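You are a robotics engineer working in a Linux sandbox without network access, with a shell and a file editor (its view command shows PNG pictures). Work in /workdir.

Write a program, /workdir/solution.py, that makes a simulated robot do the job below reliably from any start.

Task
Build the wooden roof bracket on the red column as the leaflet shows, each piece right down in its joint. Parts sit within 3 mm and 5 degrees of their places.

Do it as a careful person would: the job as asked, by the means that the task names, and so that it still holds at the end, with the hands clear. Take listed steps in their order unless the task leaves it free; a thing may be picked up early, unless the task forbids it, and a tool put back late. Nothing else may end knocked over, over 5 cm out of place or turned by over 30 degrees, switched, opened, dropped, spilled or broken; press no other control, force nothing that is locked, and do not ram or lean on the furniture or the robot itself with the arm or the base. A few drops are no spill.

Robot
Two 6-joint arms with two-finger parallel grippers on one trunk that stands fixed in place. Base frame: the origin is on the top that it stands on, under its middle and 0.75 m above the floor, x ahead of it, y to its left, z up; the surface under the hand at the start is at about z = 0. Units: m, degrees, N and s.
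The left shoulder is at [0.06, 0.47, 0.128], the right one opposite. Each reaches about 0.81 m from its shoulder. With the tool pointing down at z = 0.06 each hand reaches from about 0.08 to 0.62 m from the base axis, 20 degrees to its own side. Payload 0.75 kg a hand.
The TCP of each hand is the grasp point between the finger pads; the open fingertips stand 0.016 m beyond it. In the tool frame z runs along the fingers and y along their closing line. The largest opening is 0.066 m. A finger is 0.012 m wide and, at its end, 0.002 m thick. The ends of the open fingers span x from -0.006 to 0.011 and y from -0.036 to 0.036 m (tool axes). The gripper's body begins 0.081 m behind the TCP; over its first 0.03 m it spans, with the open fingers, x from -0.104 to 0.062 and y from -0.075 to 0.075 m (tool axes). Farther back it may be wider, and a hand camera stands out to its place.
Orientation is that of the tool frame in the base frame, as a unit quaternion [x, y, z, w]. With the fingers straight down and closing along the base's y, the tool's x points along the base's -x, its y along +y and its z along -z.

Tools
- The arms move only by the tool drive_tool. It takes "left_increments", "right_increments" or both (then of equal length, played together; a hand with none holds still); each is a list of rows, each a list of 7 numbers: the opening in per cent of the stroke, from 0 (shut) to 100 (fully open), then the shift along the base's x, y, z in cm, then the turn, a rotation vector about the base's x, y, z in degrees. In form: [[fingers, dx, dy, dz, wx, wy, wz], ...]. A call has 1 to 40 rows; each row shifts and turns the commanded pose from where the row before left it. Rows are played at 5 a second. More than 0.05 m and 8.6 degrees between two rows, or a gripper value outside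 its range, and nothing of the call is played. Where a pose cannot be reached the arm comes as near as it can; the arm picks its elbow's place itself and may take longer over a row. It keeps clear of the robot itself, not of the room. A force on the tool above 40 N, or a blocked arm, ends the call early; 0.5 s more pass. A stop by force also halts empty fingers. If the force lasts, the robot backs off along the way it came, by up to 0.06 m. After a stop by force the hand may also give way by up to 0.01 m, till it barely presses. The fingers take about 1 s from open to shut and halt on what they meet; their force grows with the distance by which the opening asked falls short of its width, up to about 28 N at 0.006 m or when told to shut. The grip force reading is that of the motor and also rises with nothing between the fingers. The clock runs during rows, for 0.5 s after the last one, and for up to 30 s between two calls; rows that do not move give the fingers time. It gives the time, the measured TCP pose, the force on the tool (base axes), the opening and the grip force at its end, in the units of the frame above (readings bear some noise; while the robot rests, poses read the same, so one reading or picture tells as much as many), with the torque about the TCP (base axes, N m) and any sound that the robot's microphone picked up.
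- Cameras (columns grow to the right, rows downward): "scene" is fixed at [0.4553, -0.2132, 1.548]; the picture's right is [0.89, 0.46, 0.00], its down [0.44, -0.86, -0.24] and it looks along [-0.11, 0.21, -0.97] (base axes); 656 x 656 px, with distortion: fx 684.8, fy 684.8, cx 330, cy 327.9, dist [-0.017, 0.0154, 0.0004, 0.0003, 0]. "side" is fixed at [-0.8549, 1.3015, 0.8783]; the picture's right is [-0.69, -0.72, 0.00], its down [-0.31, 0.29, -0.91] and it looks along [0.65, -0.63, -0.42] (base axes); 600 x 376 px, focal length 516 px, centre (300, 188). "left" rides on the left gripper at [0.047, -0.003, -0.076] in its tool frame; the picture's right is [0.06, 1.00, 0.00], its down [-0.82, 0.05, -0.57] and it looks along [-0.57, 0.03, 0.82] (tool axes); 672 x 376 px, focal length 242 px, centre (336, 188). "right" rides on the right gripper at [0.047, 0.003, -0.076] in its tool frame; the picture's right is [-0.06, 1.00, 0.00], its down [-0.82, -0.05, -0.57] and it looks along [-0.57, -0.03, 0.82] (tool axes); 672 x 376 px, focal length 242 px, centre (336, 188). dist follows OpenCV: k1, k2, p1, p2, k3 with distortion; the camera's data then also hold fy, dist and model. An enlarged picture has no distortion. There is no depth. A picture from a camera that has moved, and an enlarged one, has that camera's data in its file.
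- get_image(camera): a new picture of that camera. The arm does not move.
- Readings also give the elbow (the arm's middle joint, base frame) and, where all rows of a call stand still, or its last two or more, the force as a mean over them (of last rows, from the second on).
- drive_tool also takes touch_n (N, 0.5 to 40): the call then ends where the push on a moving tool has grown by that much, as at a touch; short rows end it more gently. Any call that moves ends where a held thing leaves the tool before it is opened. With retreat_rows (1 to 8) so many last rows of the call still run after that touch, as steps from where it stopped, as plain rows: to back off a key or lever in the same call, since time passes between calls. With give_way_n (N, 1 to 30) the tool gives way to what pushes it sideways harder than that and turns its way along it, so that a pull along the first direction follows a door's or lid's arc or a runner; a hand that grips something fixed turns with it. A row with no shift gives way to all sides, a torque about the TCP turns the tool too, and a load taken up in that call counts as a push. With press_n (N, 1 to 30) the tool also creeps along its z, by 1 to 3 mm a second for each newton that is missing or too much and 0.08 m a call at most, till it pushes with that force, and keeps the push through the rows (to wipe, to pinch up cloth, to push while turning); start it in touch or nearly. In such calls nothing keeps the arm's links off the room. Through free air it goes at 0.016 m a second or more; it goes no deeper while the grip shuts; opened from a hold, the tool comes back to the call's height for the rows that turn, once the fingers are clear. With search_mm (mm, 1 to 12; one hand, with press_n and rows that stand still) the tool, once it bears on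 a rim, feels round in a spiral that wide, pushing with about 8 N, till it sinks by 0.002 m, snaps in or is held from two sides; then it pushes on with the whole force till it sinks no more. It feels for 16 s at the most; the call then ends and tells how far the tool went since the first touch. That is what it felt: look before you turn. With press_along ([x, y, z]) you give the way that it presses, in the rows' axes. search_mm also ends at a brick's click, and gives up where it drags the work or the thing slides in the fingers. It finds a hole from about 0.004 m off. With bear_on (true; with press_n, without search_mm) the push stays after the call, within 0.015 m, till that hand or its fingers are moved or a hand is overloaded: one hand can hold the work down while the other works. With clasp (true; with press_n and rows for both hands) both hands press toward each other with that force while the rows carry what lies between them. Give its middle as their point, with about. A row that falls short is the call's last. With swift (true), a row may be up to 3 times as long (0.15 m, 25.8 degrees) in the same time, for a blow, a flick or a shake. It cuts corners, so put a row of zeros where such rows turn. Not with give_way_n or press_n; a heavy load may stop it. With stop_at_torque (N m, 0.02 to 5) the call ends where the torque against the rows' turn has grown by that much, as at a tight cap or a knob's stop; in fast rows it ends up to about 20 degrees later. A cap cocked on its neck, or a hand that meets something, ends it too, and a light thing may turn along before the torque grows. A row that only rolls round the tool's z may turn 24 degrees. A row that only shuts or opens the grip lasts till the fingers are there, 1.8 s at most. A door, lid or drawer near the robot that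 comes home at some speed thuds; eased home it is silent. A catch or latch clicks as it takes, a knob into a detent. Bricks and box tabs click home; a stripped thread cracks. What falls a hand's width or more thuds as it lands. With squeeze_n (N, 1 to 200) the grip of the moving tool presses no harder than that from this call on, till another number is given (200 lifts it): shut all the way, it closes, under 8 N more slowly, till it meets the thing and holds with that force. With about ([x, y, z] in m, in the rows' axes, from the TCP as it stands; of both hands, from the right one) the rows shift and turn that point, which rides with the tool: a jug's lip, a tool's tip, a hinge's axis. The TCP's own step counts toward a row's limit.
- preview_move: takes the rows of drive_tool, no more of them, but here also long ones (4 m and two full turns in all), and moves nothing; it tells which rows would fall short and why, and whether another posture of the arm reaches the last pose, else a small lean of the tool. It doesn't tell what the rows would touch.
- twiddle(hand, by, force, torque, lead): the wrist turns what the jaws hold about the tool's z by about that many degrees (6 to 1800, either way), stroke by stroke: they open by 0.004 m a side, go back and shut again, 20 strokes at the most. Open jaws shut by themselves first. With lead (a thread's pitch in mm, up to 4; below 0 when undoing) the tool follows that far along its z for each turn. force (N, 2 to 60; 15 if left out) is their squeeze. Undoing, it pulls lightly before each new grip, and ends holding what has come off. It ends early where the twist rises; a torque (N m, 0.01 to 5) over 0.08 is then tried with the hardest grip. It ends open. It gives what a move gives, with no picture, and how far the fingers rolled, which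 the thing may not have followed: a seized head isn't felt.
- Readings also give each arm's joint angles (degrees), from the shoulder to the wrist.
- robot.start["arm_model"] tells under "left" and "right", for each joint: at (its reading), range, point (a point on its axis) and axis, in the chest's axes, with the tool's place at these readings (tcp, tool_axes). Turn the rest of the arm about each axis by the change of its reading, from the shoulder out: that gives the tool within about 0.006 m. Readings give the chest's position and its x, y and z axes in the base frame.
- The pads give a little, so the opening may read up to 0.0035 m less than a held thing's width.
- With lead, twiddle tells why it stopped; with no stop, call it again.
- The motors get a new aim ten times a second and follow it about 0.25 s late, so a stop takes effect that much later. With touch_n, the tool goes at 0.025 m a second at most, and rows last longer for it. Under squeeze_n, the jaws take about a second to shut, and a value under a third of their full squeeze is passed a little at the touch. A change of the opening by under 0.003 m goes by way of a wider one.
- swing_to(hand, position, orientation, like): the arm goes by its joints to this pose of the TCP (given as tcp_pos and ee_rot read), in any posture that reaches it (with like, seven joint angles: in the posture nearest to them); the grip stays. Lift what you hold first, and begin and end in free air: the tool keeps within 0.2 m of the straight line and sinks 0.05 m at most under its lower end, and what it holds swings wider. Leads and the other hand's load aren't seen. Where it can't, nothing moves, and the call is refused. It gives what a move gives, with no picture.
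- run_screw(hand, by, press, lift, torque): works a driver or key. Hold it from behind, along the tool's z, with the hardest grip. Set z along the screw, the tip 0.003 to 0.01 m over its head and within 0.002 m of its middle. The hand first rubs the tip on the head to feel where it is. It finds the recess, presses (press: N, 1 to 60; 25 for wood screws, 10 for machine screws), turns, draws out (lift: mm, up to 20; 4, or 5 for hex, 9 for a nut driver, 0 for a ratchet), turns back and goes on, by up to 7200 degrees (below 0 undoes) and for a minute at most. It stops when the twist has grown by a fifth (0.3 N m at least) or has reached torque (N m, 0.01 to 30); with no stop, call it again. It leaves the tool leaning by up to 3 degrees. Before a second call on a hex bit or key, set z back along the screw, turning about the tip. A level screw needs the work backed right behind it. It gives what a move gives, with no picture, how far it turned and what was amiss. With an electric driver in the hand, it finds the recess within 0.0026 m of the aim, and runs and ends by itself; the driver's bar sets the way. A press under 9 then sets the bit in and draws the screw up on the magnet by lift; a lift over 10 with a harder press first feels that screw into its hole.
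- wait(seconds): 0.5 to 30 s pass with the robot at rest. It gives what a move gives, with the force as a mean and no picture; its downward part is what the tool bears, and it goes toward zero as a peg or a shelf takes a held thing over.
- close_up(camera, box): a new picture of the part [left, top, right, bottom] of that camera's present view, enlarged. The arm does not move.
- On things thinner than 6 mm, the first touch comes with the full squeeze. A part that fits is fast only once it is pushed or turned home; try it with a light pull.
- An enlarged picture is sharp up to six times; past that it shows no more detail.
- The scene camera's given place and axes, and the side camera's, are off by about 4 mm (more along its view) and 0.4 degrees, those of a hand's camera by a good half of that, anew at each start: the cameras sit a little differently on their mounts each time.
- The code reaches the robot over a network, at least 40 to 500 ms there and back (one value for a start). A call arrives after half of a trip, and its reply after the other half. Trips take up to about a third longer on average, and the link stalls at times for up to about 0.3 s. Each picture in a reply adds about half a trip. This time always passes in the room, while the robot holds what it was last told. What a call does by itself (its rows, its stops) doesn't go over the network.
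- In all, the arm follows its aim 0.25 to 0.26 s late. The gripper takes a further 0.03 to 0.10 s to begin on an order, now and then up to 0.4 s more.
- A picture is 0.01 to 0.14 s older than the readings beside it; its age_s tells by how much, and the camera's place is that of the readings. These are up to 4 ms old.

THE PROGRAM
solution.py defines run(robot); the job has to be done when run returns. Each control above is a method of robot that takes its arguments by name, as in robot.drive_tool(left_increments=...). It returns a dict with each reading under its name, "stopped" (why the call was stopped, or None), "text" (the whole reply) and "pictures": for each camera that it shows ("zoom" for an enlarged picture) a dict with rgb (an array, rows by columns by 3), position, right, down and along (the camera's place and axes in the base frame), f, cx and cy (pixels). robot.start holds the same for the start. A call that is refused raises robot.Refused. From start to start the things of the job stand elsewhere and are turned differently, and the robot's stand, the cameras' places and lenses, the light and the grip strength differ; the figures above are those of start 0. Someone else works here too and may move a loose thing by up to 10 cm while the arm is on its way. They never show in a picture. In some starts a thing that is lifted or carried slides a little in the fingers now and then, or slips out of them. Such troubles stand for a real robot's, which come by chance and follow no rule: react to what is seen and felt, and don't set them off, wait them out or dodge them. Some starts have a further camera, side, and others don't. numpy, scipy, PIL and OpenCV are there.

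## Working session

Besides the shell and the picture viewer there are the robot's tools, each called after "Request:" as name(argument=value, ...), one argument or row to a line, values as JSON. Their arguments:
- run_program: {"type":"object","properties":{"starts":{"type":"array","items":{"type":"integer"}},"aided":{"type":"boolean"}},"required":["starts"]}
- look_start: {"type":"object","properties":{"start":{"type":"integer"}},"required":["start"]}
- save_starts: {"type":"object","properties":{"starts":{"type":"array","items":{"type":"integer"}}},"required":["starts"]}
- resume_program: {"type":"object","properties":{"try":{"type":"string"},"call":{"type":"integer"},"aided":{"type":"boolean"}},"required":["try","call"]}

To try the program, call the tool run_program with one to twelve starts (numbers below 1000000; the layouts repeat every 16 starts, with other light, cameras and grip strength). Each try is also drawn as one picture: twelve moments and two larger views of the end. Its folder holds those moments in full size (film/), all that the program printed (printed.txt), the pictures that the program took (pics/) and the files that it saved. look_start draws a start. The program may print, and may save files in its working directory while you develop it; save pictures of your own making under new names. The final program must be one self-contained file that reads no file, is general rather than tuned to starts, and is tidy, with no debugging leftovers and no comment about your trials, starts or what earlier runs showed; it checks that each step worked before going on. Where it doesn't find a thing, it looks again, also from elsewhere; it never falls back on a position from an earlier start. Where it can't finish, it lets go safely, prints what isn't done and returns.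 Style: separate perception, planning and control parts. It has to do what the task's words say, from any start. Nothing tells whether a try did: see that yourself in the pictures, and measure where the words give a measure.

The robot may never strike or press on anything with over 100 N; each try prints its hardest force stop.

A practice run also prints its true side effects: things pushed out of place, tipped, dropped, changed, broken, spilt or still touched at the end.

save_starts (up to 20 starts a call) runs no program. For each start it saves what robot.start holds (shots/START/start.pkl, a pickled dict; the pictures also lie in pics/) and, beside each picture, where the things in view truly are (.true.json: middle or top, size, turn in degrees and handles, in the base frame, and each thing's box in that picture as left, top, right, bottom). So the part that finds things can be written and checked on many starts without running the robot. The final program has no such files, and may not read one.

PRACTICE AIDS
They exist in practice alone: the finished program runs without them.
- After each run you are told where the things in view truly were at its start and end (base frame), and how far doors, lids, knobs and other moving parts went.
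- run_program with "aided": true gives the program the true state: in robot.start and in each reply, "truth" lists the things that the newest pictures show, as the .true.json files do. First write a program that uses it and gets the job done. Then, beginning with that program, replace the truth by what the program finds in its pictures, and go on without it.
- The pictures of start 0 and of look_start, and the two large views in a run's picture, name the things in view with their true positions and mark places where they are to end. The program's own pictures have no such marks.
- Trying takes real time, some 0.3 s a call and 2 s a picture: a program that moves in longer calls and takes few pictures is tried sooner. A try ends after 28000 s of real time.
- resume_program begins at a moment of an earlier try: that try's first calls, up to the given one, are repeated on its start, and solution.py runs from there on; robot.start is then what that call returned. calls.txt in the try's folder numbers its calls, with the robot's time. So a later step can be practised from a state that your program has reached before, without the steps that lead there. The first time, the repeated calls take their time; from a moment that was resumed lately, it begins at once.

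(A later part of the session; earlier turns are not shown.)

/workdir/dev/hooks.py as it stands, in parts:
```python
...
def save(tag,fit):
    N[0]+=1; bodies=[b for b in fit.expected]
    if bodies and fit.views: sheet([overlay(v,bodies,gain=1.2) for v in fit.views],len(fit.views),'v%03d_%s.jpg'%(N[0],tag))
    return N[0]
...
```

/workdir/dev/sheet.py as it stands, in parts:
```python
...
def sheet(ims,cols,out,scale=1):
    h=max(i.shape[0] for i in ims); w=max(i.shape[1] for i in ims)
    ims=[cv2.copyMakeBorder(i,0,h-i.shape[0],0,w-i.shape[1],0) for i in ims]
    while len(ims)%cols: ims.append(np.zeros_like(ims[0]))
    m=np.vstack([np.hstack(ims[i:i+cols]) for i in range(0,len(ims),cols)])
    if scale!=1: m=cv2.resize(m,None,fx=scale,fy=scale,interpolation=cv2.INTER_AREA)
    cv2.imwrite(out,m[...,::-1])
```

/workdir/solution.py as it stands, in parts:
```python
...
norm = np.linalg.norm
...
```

Request:
run_program(
  starts=[1027,1038,1028,1032,1034,1035,1036,1037,1039,1026],
  aided=false,
)

```text
start 1027: the program ran to its end; ended at 841 s after 592 calls; force stops 0; side effects: none; picture: runs/041_start1027/film.png
truly, at the start (base frame, m): model column middle [0.193, -0.005, 0.047], turned 2.0 degrees; large block middle [0.084, -0.277, 0.017], turned 52.0 degrees; short green arm middle [0.296, 0.308, 0.018], turned -3.0 degrees; short blue arm middle [0.219, 0.181, 0.018], turned -13.0 degrees; small block middle [0.34, -0.035, 0.01], turned -6.0 degrees; small block middle [0.541, -0.303, 0.01], turned 20.0 degrees; small block middle [0.414, -0.049, 0.01], turned -7.0 degrees; small block middle [0.353, -0.429, 0.014], turned 24.0 degrees; long green arm middle [0.291, 0.217, 0.018], turned -3.0 degrees; long blue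 arm middle [0.298, 0.354, 0.018], turned -3.0 degrees; small block middle [0.175, -0.551, 0.01], turned -150.0 degrees; small block middle [0.097, -0.132, 0.01], turned -57.0 degrees; small block middle [0.197, -0.148, 0.01], turned -95.0 degrees; small block middle [0.328, -0.087, 0.01], turned 88.0 degrees; green beam middle [0.286, 0.125, 0.015], turned -3.0 degrees; blue beam middle [0.293, 0.263, 0.015], turned -3.0 degrees
truly, at the end (base frame, m): model column middle [0.193, -0.005, 0.047], turned 2.0 degrees; large block middle [0.193, -0.005, 0.102], turned 93.0 degrees; short green arm middle [0.194, -0.005, 0.12], turned -87.0 degrees; short blue arm middle [0.194, -0.005, 0.12], turned 2.0 degrees; small block middle [0.143, -0.008, 0.138], turned 2.0 degrees; small block middle [0.282, -0.002, 0.172], turned 2.0 degrees; small block middle [0.189, 0.083, 0.172], turned 92.0 degrees; small block middle [0.197, -0.095, 0.172], turned 92.0 degrees; long green arm middle [0.193, -0.006, 0.154], turned -88.0 degrees; long blue arm middle [0.193, -0.006, 0.154], turned 2.0 degrees; small block middle [0.104, -0.009, 0.172], turned -178.0 degrees; small block middle [0.196, -0.056, 0.138], turned -87.0 degrees; small block middle [0.191, 0.046, 0.138], turned -88.0 degrees; small block middle [0.245, -0.004, 0.138], turned 2.0 degrees; green beam middle [0.193, -0.005, 0.185], turned -88.0 degrees; blue beam middle [0.193, -0.005, 0.185], turned 2.0 degrees
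Setback: the small block is not where it was.
Setback: there is no room for the fingers beside the small block.
The bracket is built.

start 1038: the program ran to its end; ended at 736 s after 547 calls; force stops 0; side effects: none; picture: runs/041_start1038/film.png
truly, at the start (base frame, m): model column middle [0.21, 0.039, 0.047], turned -156.0 degrees; large block middle [0.365, -0.341, 0.021], turned 10.0 degrees; short green arm middle [0.282, 0.514, 0.014], turned -6.0 degrees; short blue arm middle [0.297, 0.225, 0.018], turned 1.0 degrees; small block middle [0.416, -0.09, 0.01], turned -75.0 degrees; small block middle [0.126, -0.287, 0.01], turned 74.0 degrees; small block middle [0.247, -0.114, 0.01], turned -7.0 degrees; small block middle [0.257, -0.465, 0.01], turned 81.0 degrees; long green arm middle [0.297, 0.271, 0.018], turned 1.0 degrees; long blue arm middle [0.295, 0.409, 0.018], turned 1.0 degrees; small block middle [0.15, -0.368, 0.01], turned -33.0 degrees; small block middle [0.073, -0.122, 0.01], turned -144.0 degrees; small block middle [0.171, -0.1, 0.01], turned 175.0 degrees; small block middle [0.317, -0.48, 0.01], turned 7.0 degrees; green beam middle [0.298, 0.179, 0.015], turned 1.0 degrees; blue beam middle [0.296, 0.317, 0.015], turned 1.0 degrees
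truly, at the end (base frame, m): model column middle [0.21, 0.039, 0.047], turned -156.0 degrees; large block middle [0.21, 0.039, 0.102], turned 114.0 degrees; short green arm middle [0.211, 0.039, 0.12], turned -66.0 degrees; short blue arm middle [0.211, 0.039, 0.12], turned -156.0 degrees; small block middle [0.175, 0.12, 0.172], turned -66.0 degrees; small block middle [0.247, -0.043, 0.172], turned 114.0 degrees; small block middle [0.19, 0.085, 0.138], turned -66.0 degrees; small block middle [0.291, 0.075, 0.172], turned -156.0 degrees; long green arm middle [0.211, 0.038, 0.154], turned -66.0 degrees; long blue arm middle [0.21, 0.038, 0.154], turned -156.0 degrees; small block middle [0.129, 0.002, 0.172], turned -156.0 degrees; small block middle [0.258, 0.06, 0.138], turned -156.0 degrees; small block middle [0.231, -0.007, 0.138], turned -66.0 degrees; small block middle [0.165, 0.018, 0.138], turned 24.0 degrees; green beam middle [0.211, 0.039, 0.185], turned -66.0 degrees; blue beam middle [0.211, 0.039, 0.185], turned -156.0 degrees
Setback: the fingers do not get down beside the small block.
The bracket is built.

start 1028: the program ran to its end; ended at 748 s after 598 calls; force stops 0; side effects: none; picture: runs/041_start1028/film.png
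truly, at the start (base frame, m): model column middle [0.323, -0.05, 0.047], turned -73.0 degrees; large block middle [0.326, -0.313, 0.021], turned 176.0 degrees; short green arm middle [0.328, 0.517, 0.014], turned 34.0 degrees; short blue arm middle [0.337, 0.195, 0.018], turned 169.0 degrees; small block middle [0.329, -0.192, 0.014], turned -33.0 degrees; small block middle [0.076, -0.207, 0.01], turned -67.0 degrees; small block middle [0.341, -0.38, 0.014], turned 5.0 degrees; small block middle [0.347, -0.478, 0.01], turned -44.0 degrees; long green arm middle [0.376, 0.251, 0.018], turned 179.0 degrees; long blue arm middle [0.388, 0.382, 0.018], turned 173.0 degrees; small block middle [0.166, -0.299, 0.01], turned 69.0 degrees; small block middle [0.559, -0.243, 0.01], turned -162.0 degrees; small block middle [0.053, -0.068, 0.01], turned 36.0 degrees; small block middle [0.437, -0.297, 0.014], turned -179.0 degrees; green beam middle [0.352, 0.101, 0.011], turned 173.0 degrees; blue beam middle [0.355, 0.318, 0.015], turned 0.0 degrees
truly, at the end (base frame, m): model column middle [0.323, -0.05, 0.047], turned -73.0 degrees; large block middle [0.323, -0.05, 0.102], turned -163.0 degrees; short green arm middle [0.323, -0.05, 0.12], turned -73.0 degrees; short blue arm middle [0.322, -0.05, 0.12], turned 18.0 degrees; small block middle [0.296, 0.035, 0.172], turned -72.0 degrees; small block middle [0.338, -0.098, 0.138], turned -72.0 degrees; small block middle [0.35, -0.134, 0.172], turned 107.0 degrees; small block middle [0.307, -0.001, 0.138], turned 108.0 degrees; long green arm middle [0.323, -0.049, 0.154], turned 108.0 degrees; long blue arm middle [0.323, -0.05, 0.154], turned 17.0 degrees; small block middle [0.274, -0.065, 0.138], turned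 17.0 degrees; small block middle [0.408, -0.023, 0.172], turned -162.0 degrees; small block middle [0.238, -0.076, 0.172], turned 17.0 degrees; small block middle [0.371, -0.035, 0.138], turned -162.0 degrees; green beam middle [0.323, -0.05, 0.185], turned -72.0 degrees; blue beam middle [0.323, -0.05, 0.185], turned -163.0 degrees
The bracket is built.

start 1032: the program ran to its end; ended at 764 s after 567 calls; force stops 0; side effects: none; picture: runs/041_start1032/film.png
truly, at the start (base frame, m): model column middle [0.327, 0.171, 0.047], turned -51.0 degrees; large block middle [0.319, -0.129, 0.021], turned -89.0 degrees; short green arm middle [0.353, 0.548, 0.018], turned 147.0 degrees; short blue arm middle [0.305, 0.376, 0.018], turned 0.0 degrees; small block middle [0.298, -0.34, 0.01], turned 4.0 degrees; small block middle [0.338, 0.037, 0.01], turned -88.0 degrees; small block middle [0.219, -0.052, 0.014], turned -137.0 degrees; small block middle [0.385, -0.311, 0.01], turned 117.0 degrees; long green arm middle [0.305, 0.422, 0.018], turned 0.0 degrees; long blue arm middle [0.305, 0.677, 0.014], turned -166.0 degrees; small block middle [0.047, -0.083, 0.01], turned 156.0 degrees; small block middle [0.248, -0.244, 0.014], turned 88.0 degrees; small block middle [0.09, -0.277, 0.01], turned -31.0 degrees; small block middle [0.017, 0.089, 0.01], turned -13.0 degrees; green beam middle [0.305, 0.33, 0.015], turned 0.0 degrees; blue beam middle [0.305, 0.468, 0.015], turned 0.0 degrees
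truly, at the end (base frame, m): model column middle [0.327, 0.171, 0.047], turned -51.0 degrees; large block middle [0.327, 0.171, 0.102], turned 39.0 degrees; short green arm middle [0.327, 0.171, 0.12], turned -52.0 degrees; short blue arm middle [0.327, 0.171, 0.12], turned -141.0 degrees; small block middle [0.383, 0.101, 0.172], turned -51.0 degrees; small block middle [0.359, 0.131, 0.138], turned -52.0 degrees; small block middle [0.296, 0.211, 0.138], turned -52.0 degrees; small block middle [0.288, 0.139, 0.138], turned -142.0 degrees; long green arm middle [0.328, 0.171, 0.154], turned -52.0 degrees; long blue arm middle [0.328, 0.171, 0.154], turned -141.0 degrees; small block middle [0.367, 0.203, 0.138], turned -141.0 degrees; small block middle [0.398, 0.227, 0.172], turned -141.0 degrees; small block middle [0.259, 0.116, 0.172], turned 39.0 degrees; small block middle [0.272, 0.241, 0.172], turned 129.0 degrees; green beam middle [0.328, 0.171, 0.185], turned 129.0 degrees; blue beam middle [0.328, 0.171, 0.185], turned -141.0 degrees
Setback: there is no room for the fingers beside the small block.
The bracket is built.

start 1034: the program ran to its end; ended at 899 s after 661 calls; force stops 0; side effects: none; picture: runs/041_start1034/film.png
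truly, at the start (base frame, m): model column middle [0.36, -0.041, 0.047], turned 105.0 degrees; large block middle [0.271, -0.306, 0.021], turned 106.0 degrees; short green arm middle [0.341, 0.393, 0.018], turned -8.0 degrees; short blue arm middle [0.292, 0.346, 0.018], turned 178.0 degrees; small block middle [0.34, -0.326, 0.014], turned 39.0 degrees; small block middle [0.519, -0.458, 0.01], turned 58.0 degrees; small block middle [0.476, -0.051, 0.01], turned 5.0 degrees; small block middle [0.563, -0.228, 0.01], turned 93.0 degrees; long green arm middle [0.328, 0.302, 0.018], turned -8.0 degrees; long blue arm middle [0.347, 0.438, 0.018], turned -8.0 degrees; small block middle [0.445, -0.217, 0.014], turned 74.0 degrees; small block middle [0.117, -0.144, 0.01], turned 59.0 degrees; small block middle [0.192, -0.376, 0.01], turned 58.0 degrees; small block middle [0.212, 0.112, 0.01], turned 165.0 degrees; green beam middle [0.315, 0.21, 0.015], turned -8.0 degrees; blue beam middle [0.377, 0.496, 0.011], turned -16.0 degrees
truly, at the end (base frame, m): model column middle [0.36, -0.041, 0.047], turned 105.0 degrees; large block middle [0.36, -0.041, 0.102], turned 105.0 degrees; short green arm middle [0.36, -0.041, 0.12], turned -75.0 degrees; short blue arm middle [0.36, -0.041, 0.12], turned -165.0 degrees; small block middle [0.373, -0.09, 0.138], turned 105.0 degrees; small block middle [0.311, -0.055, 0.138], turned 15.0 degrees; small block middle [0.383, -0.127, 0.172], turned 105.0 degrees; small block middle [0.337, 0.045, 0.172], turned 105.0 degrees; long green arm middle [0.36, -0.041, 0.154], turned -75.0 degrees; long blue arm middle [0.36, -0.041, 0.154], turned -165.0 degrees; small block middle [0.275, -0.064, 0.172], turned -165.0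 degrees; small block middle [0.409, -0.028, 0.138], turned 15.0 degrees; small block middle [0.447, -0.018, 0.172], turned -165.0 degrees; small block middle [0.347, 0.009, 0.138], turned 105.0 degrees; green beam middle [0.36, -0.041, 0.185], turned -75.0 degrees; blue beam middle [0.36, -0.042, 0.185], turned -165.0 degrees
Setback: the short blue arm has shifted in the fingers.
The bracket is built.

start 1035: the program ran to its end; ended at 944 s after 692 calls; force stops 0; side effects: none; picture: runs/041_start1035/film.png
truly, at the start (base frame, m): model column middle [0.326, 0.2, 0.047], turned -89.0 degrees; large block middle [0.46, 0.188, 0.017], turned 37.0 degrees; short green arm middle [0.284, 0.618, 0.018], turned -25.0 degrees; short blue arm middle [0.39, 0.442, 0.018], turned -4.0 degrees; small block middle [0.345, -0.161, 0.014], turned -14.0 degrees; small block middle [0.163, -0.021, 0.01], turned 95.0 degrees; small block middle [0.131, -0.279, 0.01], turned 126.0 degrees; small block middle [0.257, -0.28, 0.01], turned -180.0 degrees; long green arm middle [0.325, 0.483, 0.018], turned 2.0 degrees; long blue arm middle [0.31, 0.725, 0.014], turned -165.0 degrees; small block middle [0.369, -0.316, 0.01], turned 110.0 degrees; small block middle [0.646, -0.104, 0.01], turned 40.0 degrees; small block middle [0.202, 0.179, 0.01], turned -94.0 degrees; small block middle [0.361, 0.102, 0.01], turned -179.0 degrees; green beam middle [0.248, 0.314, 0.011], turned -180.0 degrees; blue beam middle [0.323, 0.529, 0.015], turned 2.0 degrees
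truly, at the end (base frame, m): model column middle [0.326, 0.2, 0.047], turned -89.0 degrees; large block middle [0.326, 0.2, 0.102], turned 2.0 degrees; short green arm middle [0.326, 0.199, 0.12], turned 92.0 degrees; short blue arm middle [0.327, 0.2, 0.12], turned 2.0 degrees; small block middle [0.276, 0.198, 0.138], turned -178.0 degrees; small block middle [0.378, 0.201, 0.138], turned -178.0 degrees; small block middle [0.415, 0.202, 0.172], turned -179.0 degrees; small block middle [0.324, 0.288, 0.172], turned -88.0 degrees; long green arm middle [0.326, 0.199, 0.154], turned -88.0 degrees; long blue arm middle [0.327, 0.199, 0.154], turned -178.0 degrees; small block middle [0.33, 0.11, 0.172], turned 92.0 degrees; small block middle [0.237, 0.197, 0.172], turned -178.0 degrees; small block middle [0.328, 0.148, 0.138], turned -88.0 degrees; small block middle [0.325, 0.251, 0.138], turned -88.0 degrees; green beam middle [0.327, 0.199, 0.185], turned 92.0 degrees; blue beam middle [0.327, 0.199, 0.185], turned 2.0 degrees
Setback: the long green arm is not where it was.
The bracket is built.

start 1036: the program ran to its end; ended at 853 s after 589 calls; force stops 0; side effects: none; picture: runs/041_start1036/film.png
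truly, at the start (base frame, m): model column middle [0.317, -0.005, 0.047], turned -97.0 degrees; large block middle [0.359, -0.214, 0.021], turned 92.0 degrees; short green arm middle [0.355, 0.364, 0.018], turned 0.0 degrees; short blue arm middle [0.355, 0.226, 0.018], turned 0.0 degrees; small block middle [0.169, -0.367, 0.01], turned 2.0 degrees; small block middle [0.454, 0.014, 0.01], turned 69.0 degrees; small block middle [0.431, 0.081, 0.01], turned -147.0 degrees; small block middle [0.525, -0.408, 0.01], turned -23.0 degrees; long green arm middle [0.355, 0.272, 0.018], turned 0.0 degrees; long blue arm middle [0.355, 0.513, 0.014], turned 147.0 degrees; small block middle [0.426, -0.052, 0.01], turned -74.0 degrees; small block middle [0.583, -0.253, 0.01], turned -22.0 degrees; small block middle [0.282, -0.37, 0.014], turned 21.0 degrees; small block middle [0.466, -0.111, 0.01], turned 165.0 degrees; green beam middle [0.355, 0.18, 0.015], turned 0.0 degrees; blue beam middle [0.355, 0.318, 0.015], turned 0.0 degrees
truly, at the end (base frame, m): model column middle [0.317, -0.005, 0.047], turned -97.0 degrees; large block middle [0.317, -0.005, 0.102], turned 83.0 degrees; short green arm middle [0.317, -0.005, 0.12], turned -97.0 degrees; short blue arm middle [0.317, -0.004, 0.12], turned -7.0 degrees; small block middle [0.405, -0.016, 0.172], turned 173.0 degrees; small block middle [0.367, -0.011, 0.138], turned 173.0 degrees; small block middle [0.323, 0.046, 0.138], turned 83.0 degrees; small block middle [0.328, 0.084, 0.172], turned 83.0 degrees; long green arm middle [0.317, -0.005, 0.154], turned -97.0 degrees; long blue arm middle [0.316, -0.005, 0.154], turned 173.0 degrees; small block middle [0.311, -0.055, 0.138], turned -97.0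 degrees; small block middle [0.228, 0.006, 0.172], turned -7.0 degrees; small block middle [0.306, -0.093, 0.172], turned 83.0 degrees; small block middle [0.266, 0.001, 0.138], turned 173.0 degrees; green beam middle [0.317, -0.005, 0.185], turned -97.0 degrees; blue beam middle [0.317, -0.004, 0.185], turned -7.0 degrees
The bracket is built.

start 1037: the program ran to its end; ended at 816 s after 585 calls; force stops 0; side effects: none; picture: runs/041_start1037/film.png
truly, at the start (base frame, m): model column middle [0.325, 0.038, 0.047], turned 4.0 degrees; large block middle [0.164, -0.257, 0.017], turned -110.0 degrees; short green arm middle [0.314, 0.402, 0.018], turned 18.0 degrees; short blue arm middle [0.338, 0.212, 0.018], turned -2.0 degrees; small block middle [0.403, -0.106, 0.01], turned 53.0 degrees; small block middle [0.377, -0.472, 0.01], turned 10.0 degrees; small block middle [0.511, -0.27, 0.01], turned 106.0 degrees; small block middle [0.073, -0.325, 0.01], turned -157.0 degrees; long green arm middle [0.339, 0.258, 0.018], turned -2.0 degrees; long blue arm middle [0.425, 0.514, 0.014], turned -27.0 degrees; small block middle [0.436, -0.463, 0.01], turned -96.0 degrees; small block middle [0.334, -0.085, 0.01], turned -29.0 degrees; small block middle [0.275, -0.382, 0.014], turned 93.0 degrees; small block middle [0.11, -0.139, 0.01], turned 66.0 degrees; green beam middle [0.336, 0.166, 0.015], turned -2.0 degrees; blue beam middle [0.34, 0.304, 0.015], turned -2.0 degrees
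truly, at the end (base frame, m): model column middle [0.325, 0.038, 0.047], turned 4.0 degrees; large block middle [0.325, 0.038, 0.102], turned -86.0 degrees; short green arm middle [0.326, 0.038, 0.12], turned -87.0 degrees; short blue arm middle [0.325, 0.038, 0.12], turned 3.0 degrees; small block middle [0.323, 0.088, 0.138], turned 94.0 degrees; small block middle [0.332, -0.051, 0.172], turned 94.0 degrees; small block middle [0.415, 0.043, 0.172], turned 4.0 degrees; small block middle [0.237, 0.032, 0.172], turned 4.0 degrees; long green arm middle [0.326, 0.038, 0.154], turned -86.0 degrees; long blue arm middle [0.326, 0.038, 0.154], turned 3.0 degrees; small block middle [0.321, 0.127, 0.172], turned 94.0 degrees; small block middle [0.329, -0.013, 0.138], turned -86.0 degrees; small block middle [0.274, 0.035, 0.138], turned 3.0 degrees; small block middle [0.377, 0.041, 0.138], turned -177.0 degrees; green beam middle [0.326, 0.037, 0.185], turned 94.0 degrees; blue beam middle [0.326, 0.038, 0.185], turned 4.0 degrees
Setback: the green beam is not down in its joint.
The bracket is built.

start 1039: the program ran to its end; ended at 869 s after 729 calls; force stops 0; side effects: none; picture: runs/041_start1039/film.png
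truly, at the start (base frame, m): model column middle [0.343, 0.135, 0.047], turned -25.0 degrees; large block middle [0.157, -0.165, 0.017], turned 86.0 degrees; short green arm middle [0.357, 0.462, 0.018], turned -172.0 degrees; short blue arm middle [0.365, 0.327, 0.018], turned 173.0 degrees; small block middle [0.492, -0.369, 0.01], turned 157.0 degrees; small block middle [0.197, 0.017, 0.01], turned -9.0 degrees; small block middle [0.369, -0.363, 0.01], turned 76.0 degrees; small block middle [0.335, -0.045, 0.01], turned -69.0 degrees; long green arm middle [0.384, 0.617, 0.014], turned -164.0 degrees; long blue arm middle [0.347, 0.508, 0.018], turned -1.0 degrees; small block middle [0.255, -0.274, 0.014], turned -13.0 degrees; small block middle [0.148, -0.317, 0.01], turned -71.0 degrees; small block middle [0.526, -0.222, 0.01], turned 101.0 degrees; small block middle [0.179, 0.117, 0.01], turned 62.0 degrees; green beam middle [0.344, 0.278, 0.015], turned -1.0 degrees; blue beam middle [0.346, 0.416, 0.015], turned -1.0 degrees
truly, at the end (base frame, m): model column middle [0.343, 0.135, 0.047], turned -25.0 degrees; large block middle [0.342, 0.135, 0.102], turned 156.0 degrees; short green arm middle [0.342, 0.135, 0.12], turned 66.0 degrees; short blue arm middle [0.342, 0.135, 0.12], turned 156.0 degrees; small block middle [0.422, 0.099, 0.172], turned 156.0 degrees; small block middle [0.362, 0.181, 0.138], turned -114.0 degrees; small block middle [0.296, 0.155, 0.138], turned 156.0 degrees; small block middle [0.388, 0.114, 0.138], turned -24.0 degrees; long green arm middle [0.341, 0.135, 0.154], turned 66.0 degrees; long blue arm middle [0.341, 0.135, 0.154], turned -24.0 degrees; small block middle [0.305, 0.054, 0.172], turned 66.0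 degrees; small block middle [0.378, 0.216, 0.172], turned -114.0 degrees; small block middle [0.26, 0.171, 0.172], turned 156.0 degrees; small block middle [0.321, 0.088, 0.138], turned 66.0 degrees; green beam middle [0.341, 0.134, 0.185], turned -114.0 degrees; blue beam middle [0.341, 0.135, 0.185], turned -24.0 degrees
Setback: the small block is not down in its joint.
The bracket is built.

start 1026: the program ran to its end; ended at 656 s after 541 calls; force stops 0; side effects: none; picture: runs/041_start1026/film.png
truly, at the start (base frame, m): model column middle [0.328, -0.041, 0.047], turned -94.0 degrees; large block middle [0.28, -0.224, 0.021], turned -122.0 degrees; short green arm middle [0.355, 0.364, 0.018], turned 0.0 degrees; short blue arm middle [0.359, 0.521, 0.014], turned -171.0 degrees; small block middle [0.167, -0.266, 0.01], turned 51.0 degrees; small block middle [0.444, -0.443, 0.01], turned -156.0 degrees; small block middle [0.541, -0.299, 0.01], turned 70.0 degrees; small block middle [0.06, -0.083, 0.01], turned 154.0 degrees; long green arm middle [0.345, 0.218, 0.018], turned 2.0 degrees; long blue arm middle [0.355, 0.41, 0.018], turned 0.0 degrees; small block middle [0.49, -0.362, 0.01], turned -112.0 degrees; small block middle [0.439, -0.217, 0.014], turned 130.0 degrees; small block middle [0.386, -0.277, 0.014], turned 48.0 degrees; small block middle [0.431, -0.124, 0.01], turned -172.0 degrees; green beam middle [0.187, 0.135, 0.011], turned -20.0 degrees; blue beam middle [0.355, 0.318, 0.015], turned 0.0 degrees
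truly, at the end (base frame, m): model column middle [0.328, -0.041, 0.047], turned -94.0 degrees; large block middle [0.328, -0.041, 0.102], turned -94.0 degrees; short green arm middle [0.328, -0.041, 0.12], turned -94.0 degrees; short blue arm middle [0.328, -0.041, 0.12], turned 176.0 degrees; small block middle [0.379, -0.045, 0.138], turned -4.0 degrees; small block middle [0.417, -0.048, 0.172], turned -4.0 degrees; small block middle [0.334, 0.048, 0.172], turned 86.0 degrees; small block middle [0.321, -0.13, 0.172], turned -94.0 degrees; long green arm middle [0.328, -0.041, 0.154], turned -94.0 degrees; long blue arm middle [0.328, -0.041, 0.154], turned -4.0 degrees; small block middle [0.239, -0.035, 0.172], turned -4.0 degrees; small block middle [0.277, -0.037, 0.138], turned -4.0 degrees; small block middle [0.332, 0.01, 0.138], turned 86.0 degrees; small block middle [0.324, -0.091, 0.138], turned 86.0 degrees; green beam middle [0.328, -0.041, 0.185], turned -94.0 degrees; blue beam middle [0.327, -0.041, 0.185], turned -4.0 degrees
The bracket is built.
```

```bash
cd /workdir && ls runs/041_start1037 && ls runs/041_start1037/film | head -30 && cat runs/041_start1037/printed.txt && head -c 1500 runs/041_start1037/calls.txt; cat dev/final_offsets.py
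```

```text
calls.txt
film
film.png
pics
printed.txt
solution.py
00_0s.png
01_42s.png
02_71s.png
03_119s.png
04_153s.png
05_201s.png
06_250s.png
07_319s.png
08_403s.png
09_556s.png
10_691s.png
11_816s.png
Setback: the green beam is not down in its joint.
The bracket is built.
1 0.2 s close_up
2 0.6 s close_up
3 7.6 s drive_tool
4 16.5 s drive_tool
5 18.8 s drive_tool
6 19.1 s close_up
7 19.4 s close_up
8 19.7 s close_up
9 20.0 s close_up
10 20.4 s close_up
11 20.7 s close_up
12 21.0 s close_up
13 21.3 s close_up
14 37.4 s drive_tool
15 37.6 s close_up
16 38.9 s drive_tool
17 39.1 s close_up
18 41.6 s drive_tool
19 42.5 s drive_tool
20 44.1 s drive_tool
21 46.0 s drive_tool
22 46.2 s close_up
23 50.6 s drive_tool
24 50.9 s close_up
25 60.2 s drive_tool
26 61.5 s drive_tool
27 61.7 s close_up
28 62.0 s close_up
29 63.3 s drive_tool
30 64.2 s drive_tool
31 65.3 s drive_tool
32 66.3 s drive_tool
33 67.2 s drive_tool
34 68.1 s drive_tool
35 69.2 s drive_tool
36 70.2 s drive_tool
37 71.5 s drive_tool
38 72.4 s drive_tool
39 73.3 s drive_tool
40 74.5 s drive_tool
41 74.7 s close_up
42 75.0 s close_up
43 76.3 s drive_tool
44 76.5 s close_up
45 76.8 s close_up
46 78.2 s drive_tool
47 79.2 s drive_tool
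48 79.4 s close_up
49 79.7 s close_up
50 80.9 s drive_tool
51 82.8 s drive_tool
52 85.0 s drive_tool
53 85.2 s close_up
54 85.5 s close_up
55 91.4 s drive_tool
56 91.6 s close_up
57 92.9 s drive_tool
58 93.1 s close_up
59 95.7 s drive_tool
60 97.0 s drive_tool
61 99.0 s drive_tool
62 99.2 s close_up
63 106.4 s drive_tool
64 110.7 s drive_tool
65 110.9 s close_up
66 118.7 s drive_tool
67 120.1 s drive_tool
68 120.3 s close_up
69 120.6 s close_up
70 122.0 s drive_tool
71 122.9 s drive_tool
72 123.9 s drive_tool
73 124.8 s drive_tool
74 125.7 s drive_tool
75 126import pickle,numpy as np,glob,sys,os
for d in sorted(sum([glob.glob('runs/%s_start*'%r) for r in sys.argv[1:]],[])):
    if not os.path.exists(d+'/truth.pkl'): continue
    T=pickle.load(open(d+'/truth.pkl','rb'))
    if not T: continue
    last={}; tilts={}
    col=None
    for c,th in T:
        for t in th:
            if t['name']=='model column': col=t
            elif t['name']!='small block': last[t['name']]=t
    smalls=[t for t in T[-1][1] if t['name']=='small block']
    g=np.radians(last['short green arm']['yaw']); R=np.array([[np.cos(g),np.sin(g)],[-np.sin(g),np.cos(g)]])
    txt=''
    for n in ('large block','short green arm','short blue arm','long green arm','long blue arm','green beam','blue beam'):
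        t=last.get(n)
        if t and t['centre'][2]>.09:
            o=R@(np.array(t['centre'][:2])-col['centre'][:2])*1000; txt+=' (%4.1f %4.1f%s)'%(*o,' t%s'%t['tilt'] if t['tilt'] else '')
    print(d[5:].ljust(12),txt,[t['tilt'] for t in smalls if t['tilt']])
```

View /workdir/runs/041_start1037/film.png

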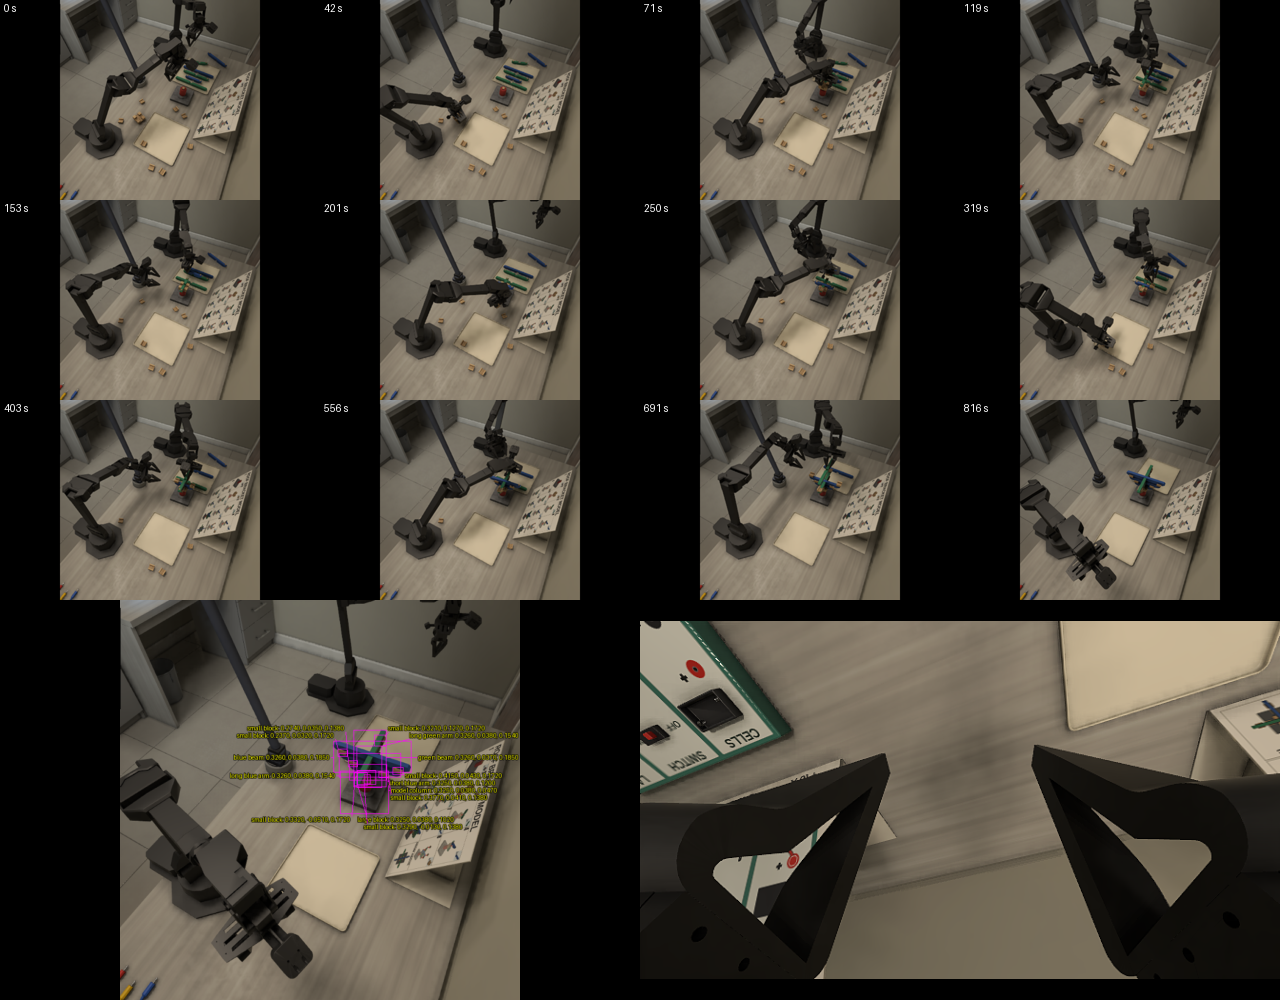

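```bash
cd /workdir && cat > /tmp/ends.py <<'EOF'
import numpy as np
# column, large, short green, short blue, long green, long blue, green beam, blue beam, then the 8 small blocks: x y z(mm) yaw
E={
1027:"193 -5 47 2;193 -5 102 93;194 -5 120 -87;194 -5 120 2;193 -6 154 -88;193 -6 154 2;193 -5 185 -88;193 -5 185 2;143 -8 138 2;282 -2 172 2;189 83 172 92;197 -95 172 92;104 -9 172 -178;196 -56 138 -87;191 46 138 -88;245 -4 138 2",
1038:"210 39 47 -156;210 39 102 114;211 39 120 -66;211 39 120 -156;211 38 154 -66;210 38 154 -156;211 39 185 -66;211 39 185 -156;175 120 172 -66;247 -43 172 114;190 85 138 -66;291 75 172 -156;129 2 172 -156;258 60 138 -156;231 -7 138 -66;165 18 138 24",
1028:"323 -50 47 -73;323 -50 102 -163;323 -50 120 -73;322 -50 120 18;323 -49 154 108;323 -50 154 17;323 -50 185 -72;323 -50 185 -163;296 35 172 -72;338 -98 138 -72;350 -134 172 107;307 -1 138 108;274 -65 138 17;408 -23 172 -162;238 -76 172 17;371 -35 138 -162",
1032:"327 171 47 -51;327 171 102 39;327 171 120 -52;327 171 120 -141;328 171 154 -52;328 171 154 -141;328 171 185 129;328 171 185 -141;383 101 172 -51;359 131 138 -52;296 211 138 -52;288 139 138 -142;367 203 138 -141;398 227 172 -141;259 116 172 39;272 241 172 129",
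1034:"360 -41 47 105;360 -41 102 105;360 -41 120 -75;360 -41 120 -165;360 -41 154 -75;360 -41 154 -165;360 -41 185 -75;360 -42 185 -165;373 -90 138 105;311 -55 138 15;383 -127 172 105;337 45 172 105;275 -64 172 -165;409 -28 138 15;447 -18 172 -165;347 9 138 105",
1035:"326 200 47 -89;326 200 102 2;326 199 120 92;327 200 120 2;326 199 154 -88;327 199 154 -178;327 199 185 92;327 199 185 2;276 198 138 -178;378 201 138 -178;415 202 172 -179;324 288 172 -88;330 110 172 92;237 197 172 -178;328 148 138 -88;325 251 138 -88",
1036:"317 -5 47 -97;317 -5 102 83;317 -5 120 -97;317 -4 120 -7;317 -5 154 -97;316 -5 154 173;317 -5 185 -97;317 -4 185 -7;405 -16 172 173;367 -11 138 173;323 46 138 83;328 84 172 83;311 -55 138 -97;228 6 172 -7;306 -93 172 83;266 1 138 173",
1037:"325 38 47 4;325 38 102 -86;326 38 120 -87;325 38 120 3;326 38 154 -86;326 38 154 3;326 37 185 94;326 38 185 4;323 88 138 94;332 -51 172 94;415 43 172 4;237 32 172 4;321 127 172 94;329 -13 138 -86;274 35 138 3;377 41 138 -177",
1039:"343 135 47 -25;342 135 102 156;342 135 120 66;342 135 120 156;341 135 154 66;341 135 154 -24;341 134 185 -114;341 135 185 -24;422 99 172 156;362 181 138 -114;296 155 138 156;388 114 138 -24;305 54 172 66;378 216 172 -114;260 171 172 156;321 88 138 66",
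1026:"328 -41 47 -94;328 -41 102 -94;328 -41 120 -94;328 -41 120 176;328 -41 154 -94;328 -41 154 -4;328 -41 185 -94;327 -41 185 -4;379 -45 138 -4;417 -48 172 -4;334 48 172 86;321 -130 172 -94;239 -35 172 -4;277 -37 138 -4;332 10 138 86;324 -91 138 86"}
def w(a,p): return (a+p/2)%p-p/2
for s,t in E.items():
    P=np.array([r.split() for r in t.split(';')],float); c=P[0]
    g=c[3]+90*round((P[2,3]-c[3])/90)
    d=lambda a,r: r*np.array([np.cos(np.radians(a)),np.sin(np.radians(a)),0])
    o=np.r_[c[:2],0]; Z=np.array([0,0,1.])
    off=[np.linalg.norm(p[:3]-o-z*Z) for p,z in zip(P[1:8],(102,120,120,154,154,185,185))]
    ang=[abs(w(P[1,3]-g,90))]+[abs(w(p[3]-g-90*(i%2),180)) for i,p in enumerate(P[2:8])]
    seats=[(o+d(g+a,r)+z*Z,g+a) for r,z in((51,138),(89,172)) for a in(0,90,180,270)]; used=set()
    for p in P[8:]:
        k=int(np.argmin([np.linalg.norm(p[:3]-q) for q,_ in seats])); used.add(k)
        off.append(np.linalg.norm(p[:3]-seats[k][0])); ang.append(abs(w(p[3]-seats[k][1],180)))
    print(s,'worst offset %.1f mm'%max(off),'worst turn %.0f deg'%max(ang),'seats filled',len(used))
EOF
python3 /tmp/ends.py
python3 - <<'EOF'
from PIL import Image, ImageDraw
import glob
S=[1027,1038,1028,1032,1034,1035,1036,1037,1039,1026]
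W=400
im=Image.new('RGB',(W*4,W*3))
for i,s in enumerate(S):
    f=sorted(glob.glob(f'/workdir/runs/041_start{s}/film/*.png'))[-1]
    a=Image.open(f).convert('RGB'); a.thumbnail((W,W))
    ImageDraw.Draw(a).text((4,4),str(s),fill=(255,255,0))
    im.paste(a,((i%4)*W,(i//4)*W))
im.save('/tmp/ends.png')
EOF
for s in 1027 1034 1035 1037 1039; do echo $s; ls runs/041_start$s/pics | wc -l; done; ls runs/041_start1039/pics | head -5; cmp solution.py runs/041_start1039/solution.py && echo same
```

```text
1027 worst offset 1.6 mm worst turn 1 deg seats filled 8
1038 worst offset 1.6 mm worst turn 0 deg seats filled 8
1028 worst offset 1.5 mm worst turn 1 deg seats filled 8
1032 worst offset 1.8 mm worst turn 1 deg seats filled 8
1034 worst offset 1.0 mm worst turn 0 deg seats filled 8
1035 worst offset 2.6 mm worst turn 1 deg seats filled 8
1036 worst offset 1.0 mm worst turn 0 deg seats filled 8
1037 worst offset 2.2 mm worst turn 1 deg seats filled 8
1039 worst offset 2.8 mm worst turn 1 deg seats filled 8
1026 worst offset 1.0 mm worst turn 0 deg seats filled 8
1027
512
1034
478
1035
526
1037
478
1039
510
000_left.json
000_left.png
000_right.json
000_right.png
000_scene.json
same
```

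View /tmp/ends.png

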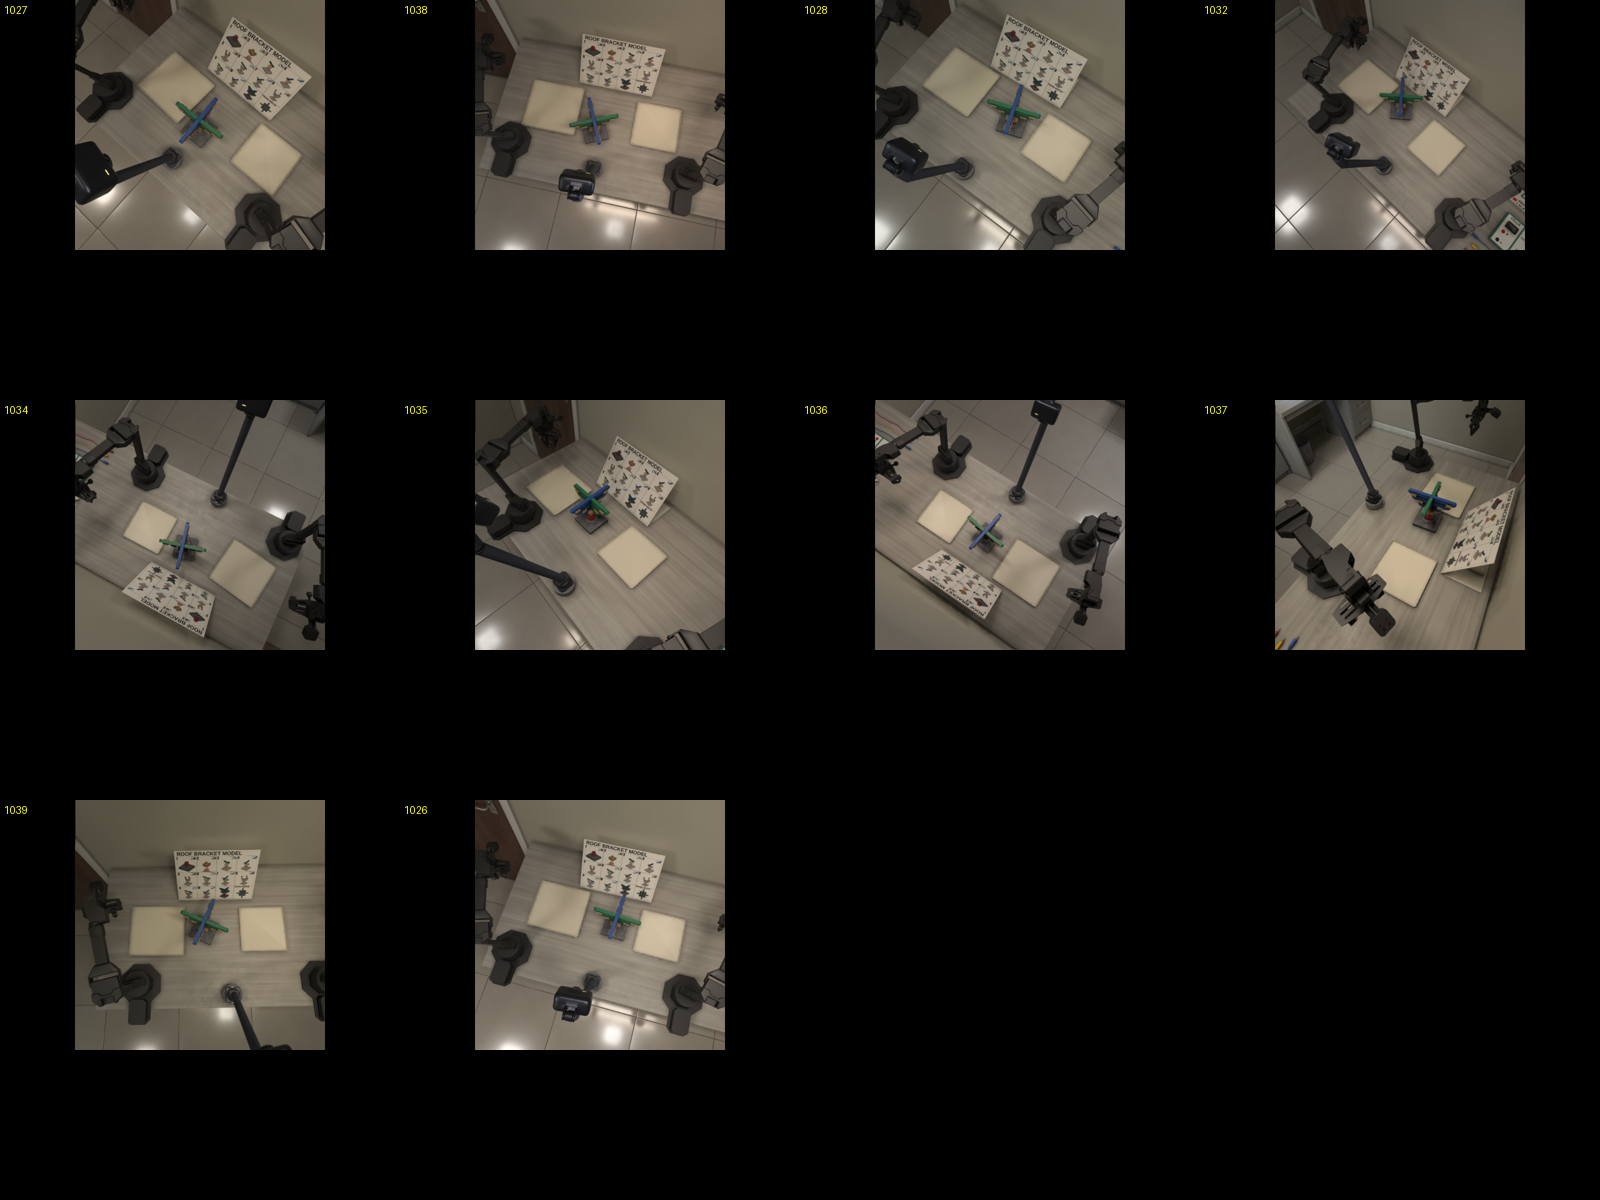

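```bash
cd /workdir && ls runs/041_start1037/pics | sed -n '1,16p;470,478p'; cat runs/041_start1037/pics/$(ls runs/041_start1037/pics | sed -n '471p'); echo; cat dev/show.py; cat dev/sheet.py
```

```text
000_left.json
000_left.png
000_right.json
000_right.png
000_scene.json
000_scene.png
000_side.json
000_side.png
001_zoom.json
001_zoom.png
002_zoom.json
002_zoom.png
008_zoom.json
008_zoom.png
009_zoom.json
009_zoom.png
620_zoom.png
623_zoom.json
623_zoom.png
624_zoom.json
624_zoom.png
628_zoom.json
628_zoom.png
629_zoom.json
629_zoom.png
{"position": [0.2397, 0.0247, 0.2613], "right": [-0.1811, 0.9832, 0.024], "down": [0.6604, 0.1034, 0.7438], "along": [0.7288, 0.1506, -0.668], "f": 318.8, "cx": 340.6, "cy": 174.1, "age_s": 0.034}
import sys,glob,cv2; sys.path.insert(0,'/workdir/dev')
from sheet import sheet
d=glob.glob('/workdir/runs/%03d_start%s'%(int(sys.argv[1].split(':')[0]),sys.argv[1].split(':')[1] if ':' in sys.argv[1] else '*'))[0]
ims=[]
for n in sys.argv[2:]:
    for f in glob.glob(d+'/v%03d_*.jpg'%int(n)):
        im=cv2.imread(f)[...,::-1]
        if im.shape[0]>400: im=cv2.resize(im,None,fx=376/im.shape[0],fy=376/im.shape[0],interpolation=cv2.INTER_AREA)
        ims+=[im[:,i:i+672] for i in range(0,im.shape[1],672)]
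sheet(ims,2,'/tmp/a.png',0.85 if len(ims)>4 else 1)
import sys,cv2,numpy as np
def sheet(ims,cols,out,scale=1):
    h=max(i.shape[0] for i in ims); w=max(i.shape[1] for i in ims)
    ims=[cv2.copyMakeBorder(i,0,h-i.shape[0],0,w-i.shape[1],0) for i in ims]
    while len(ims)%cols: ims.append(np.zeros_like(ims[0]))
    m=np.vstack([np.hstack(ims[i:i+cols]) for i in range(0,len(ims),cols)])
    if scale!=1: m=cv2.resize(m,None,fx=scale,fy=scale,interpolation=cv2.INTER_AREA)
    cv2.imwrite(out,m[...,::-1])
```

```bash
cd /workdir && cat > dev/contact.py <<'EOF'
import sys,glob,cv2,numpy as np
sys.path.insert(0,'/workdir/dev')
from sheet import sheet
run,a,b=sys.argv[1],int(sys.argv[2]),int(sys.argv[3]); step=int(sys.argv[4]) if len(sys.argv)>4 else 1
fs=sorted(glob.glob(f'/workdir/runs/{run}/pics/*_zoom.png'),key=lambda f:int(f.split('/')[-1].split('_')[0]))
fs=[f for f in fs if a<=int(f.split('/')[-1].split('_')[0])<=b][::step]
cols=6 if len(fs)>16 else 4 if len(fs)>6 else 2
w=1620//cols if cols>2 else 672; ims=[]
for f in fs:
    im=cv2.resize(cv2.imread(f)[...,::-1],(w,int(w*.56)),interpolation=cv2.INTER_AREA).copy()
    cv2.putText(im,f.split('/')[-1].split('_')[0],(3,14),0,.5,(255,255,0),1); ims.append(im)
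sheet(ims,cols,sys.argv[5] if len(sys.argv)>5 else '/tmp/a.png')
print(len(fs))
EOF
python3 dev/contact.py 041_start1037 500 630 1 /tmp/a.png; python3 dev/contact.py 041_start1039 20 800 5 /tmp/b.png
```

```text
50
48
```

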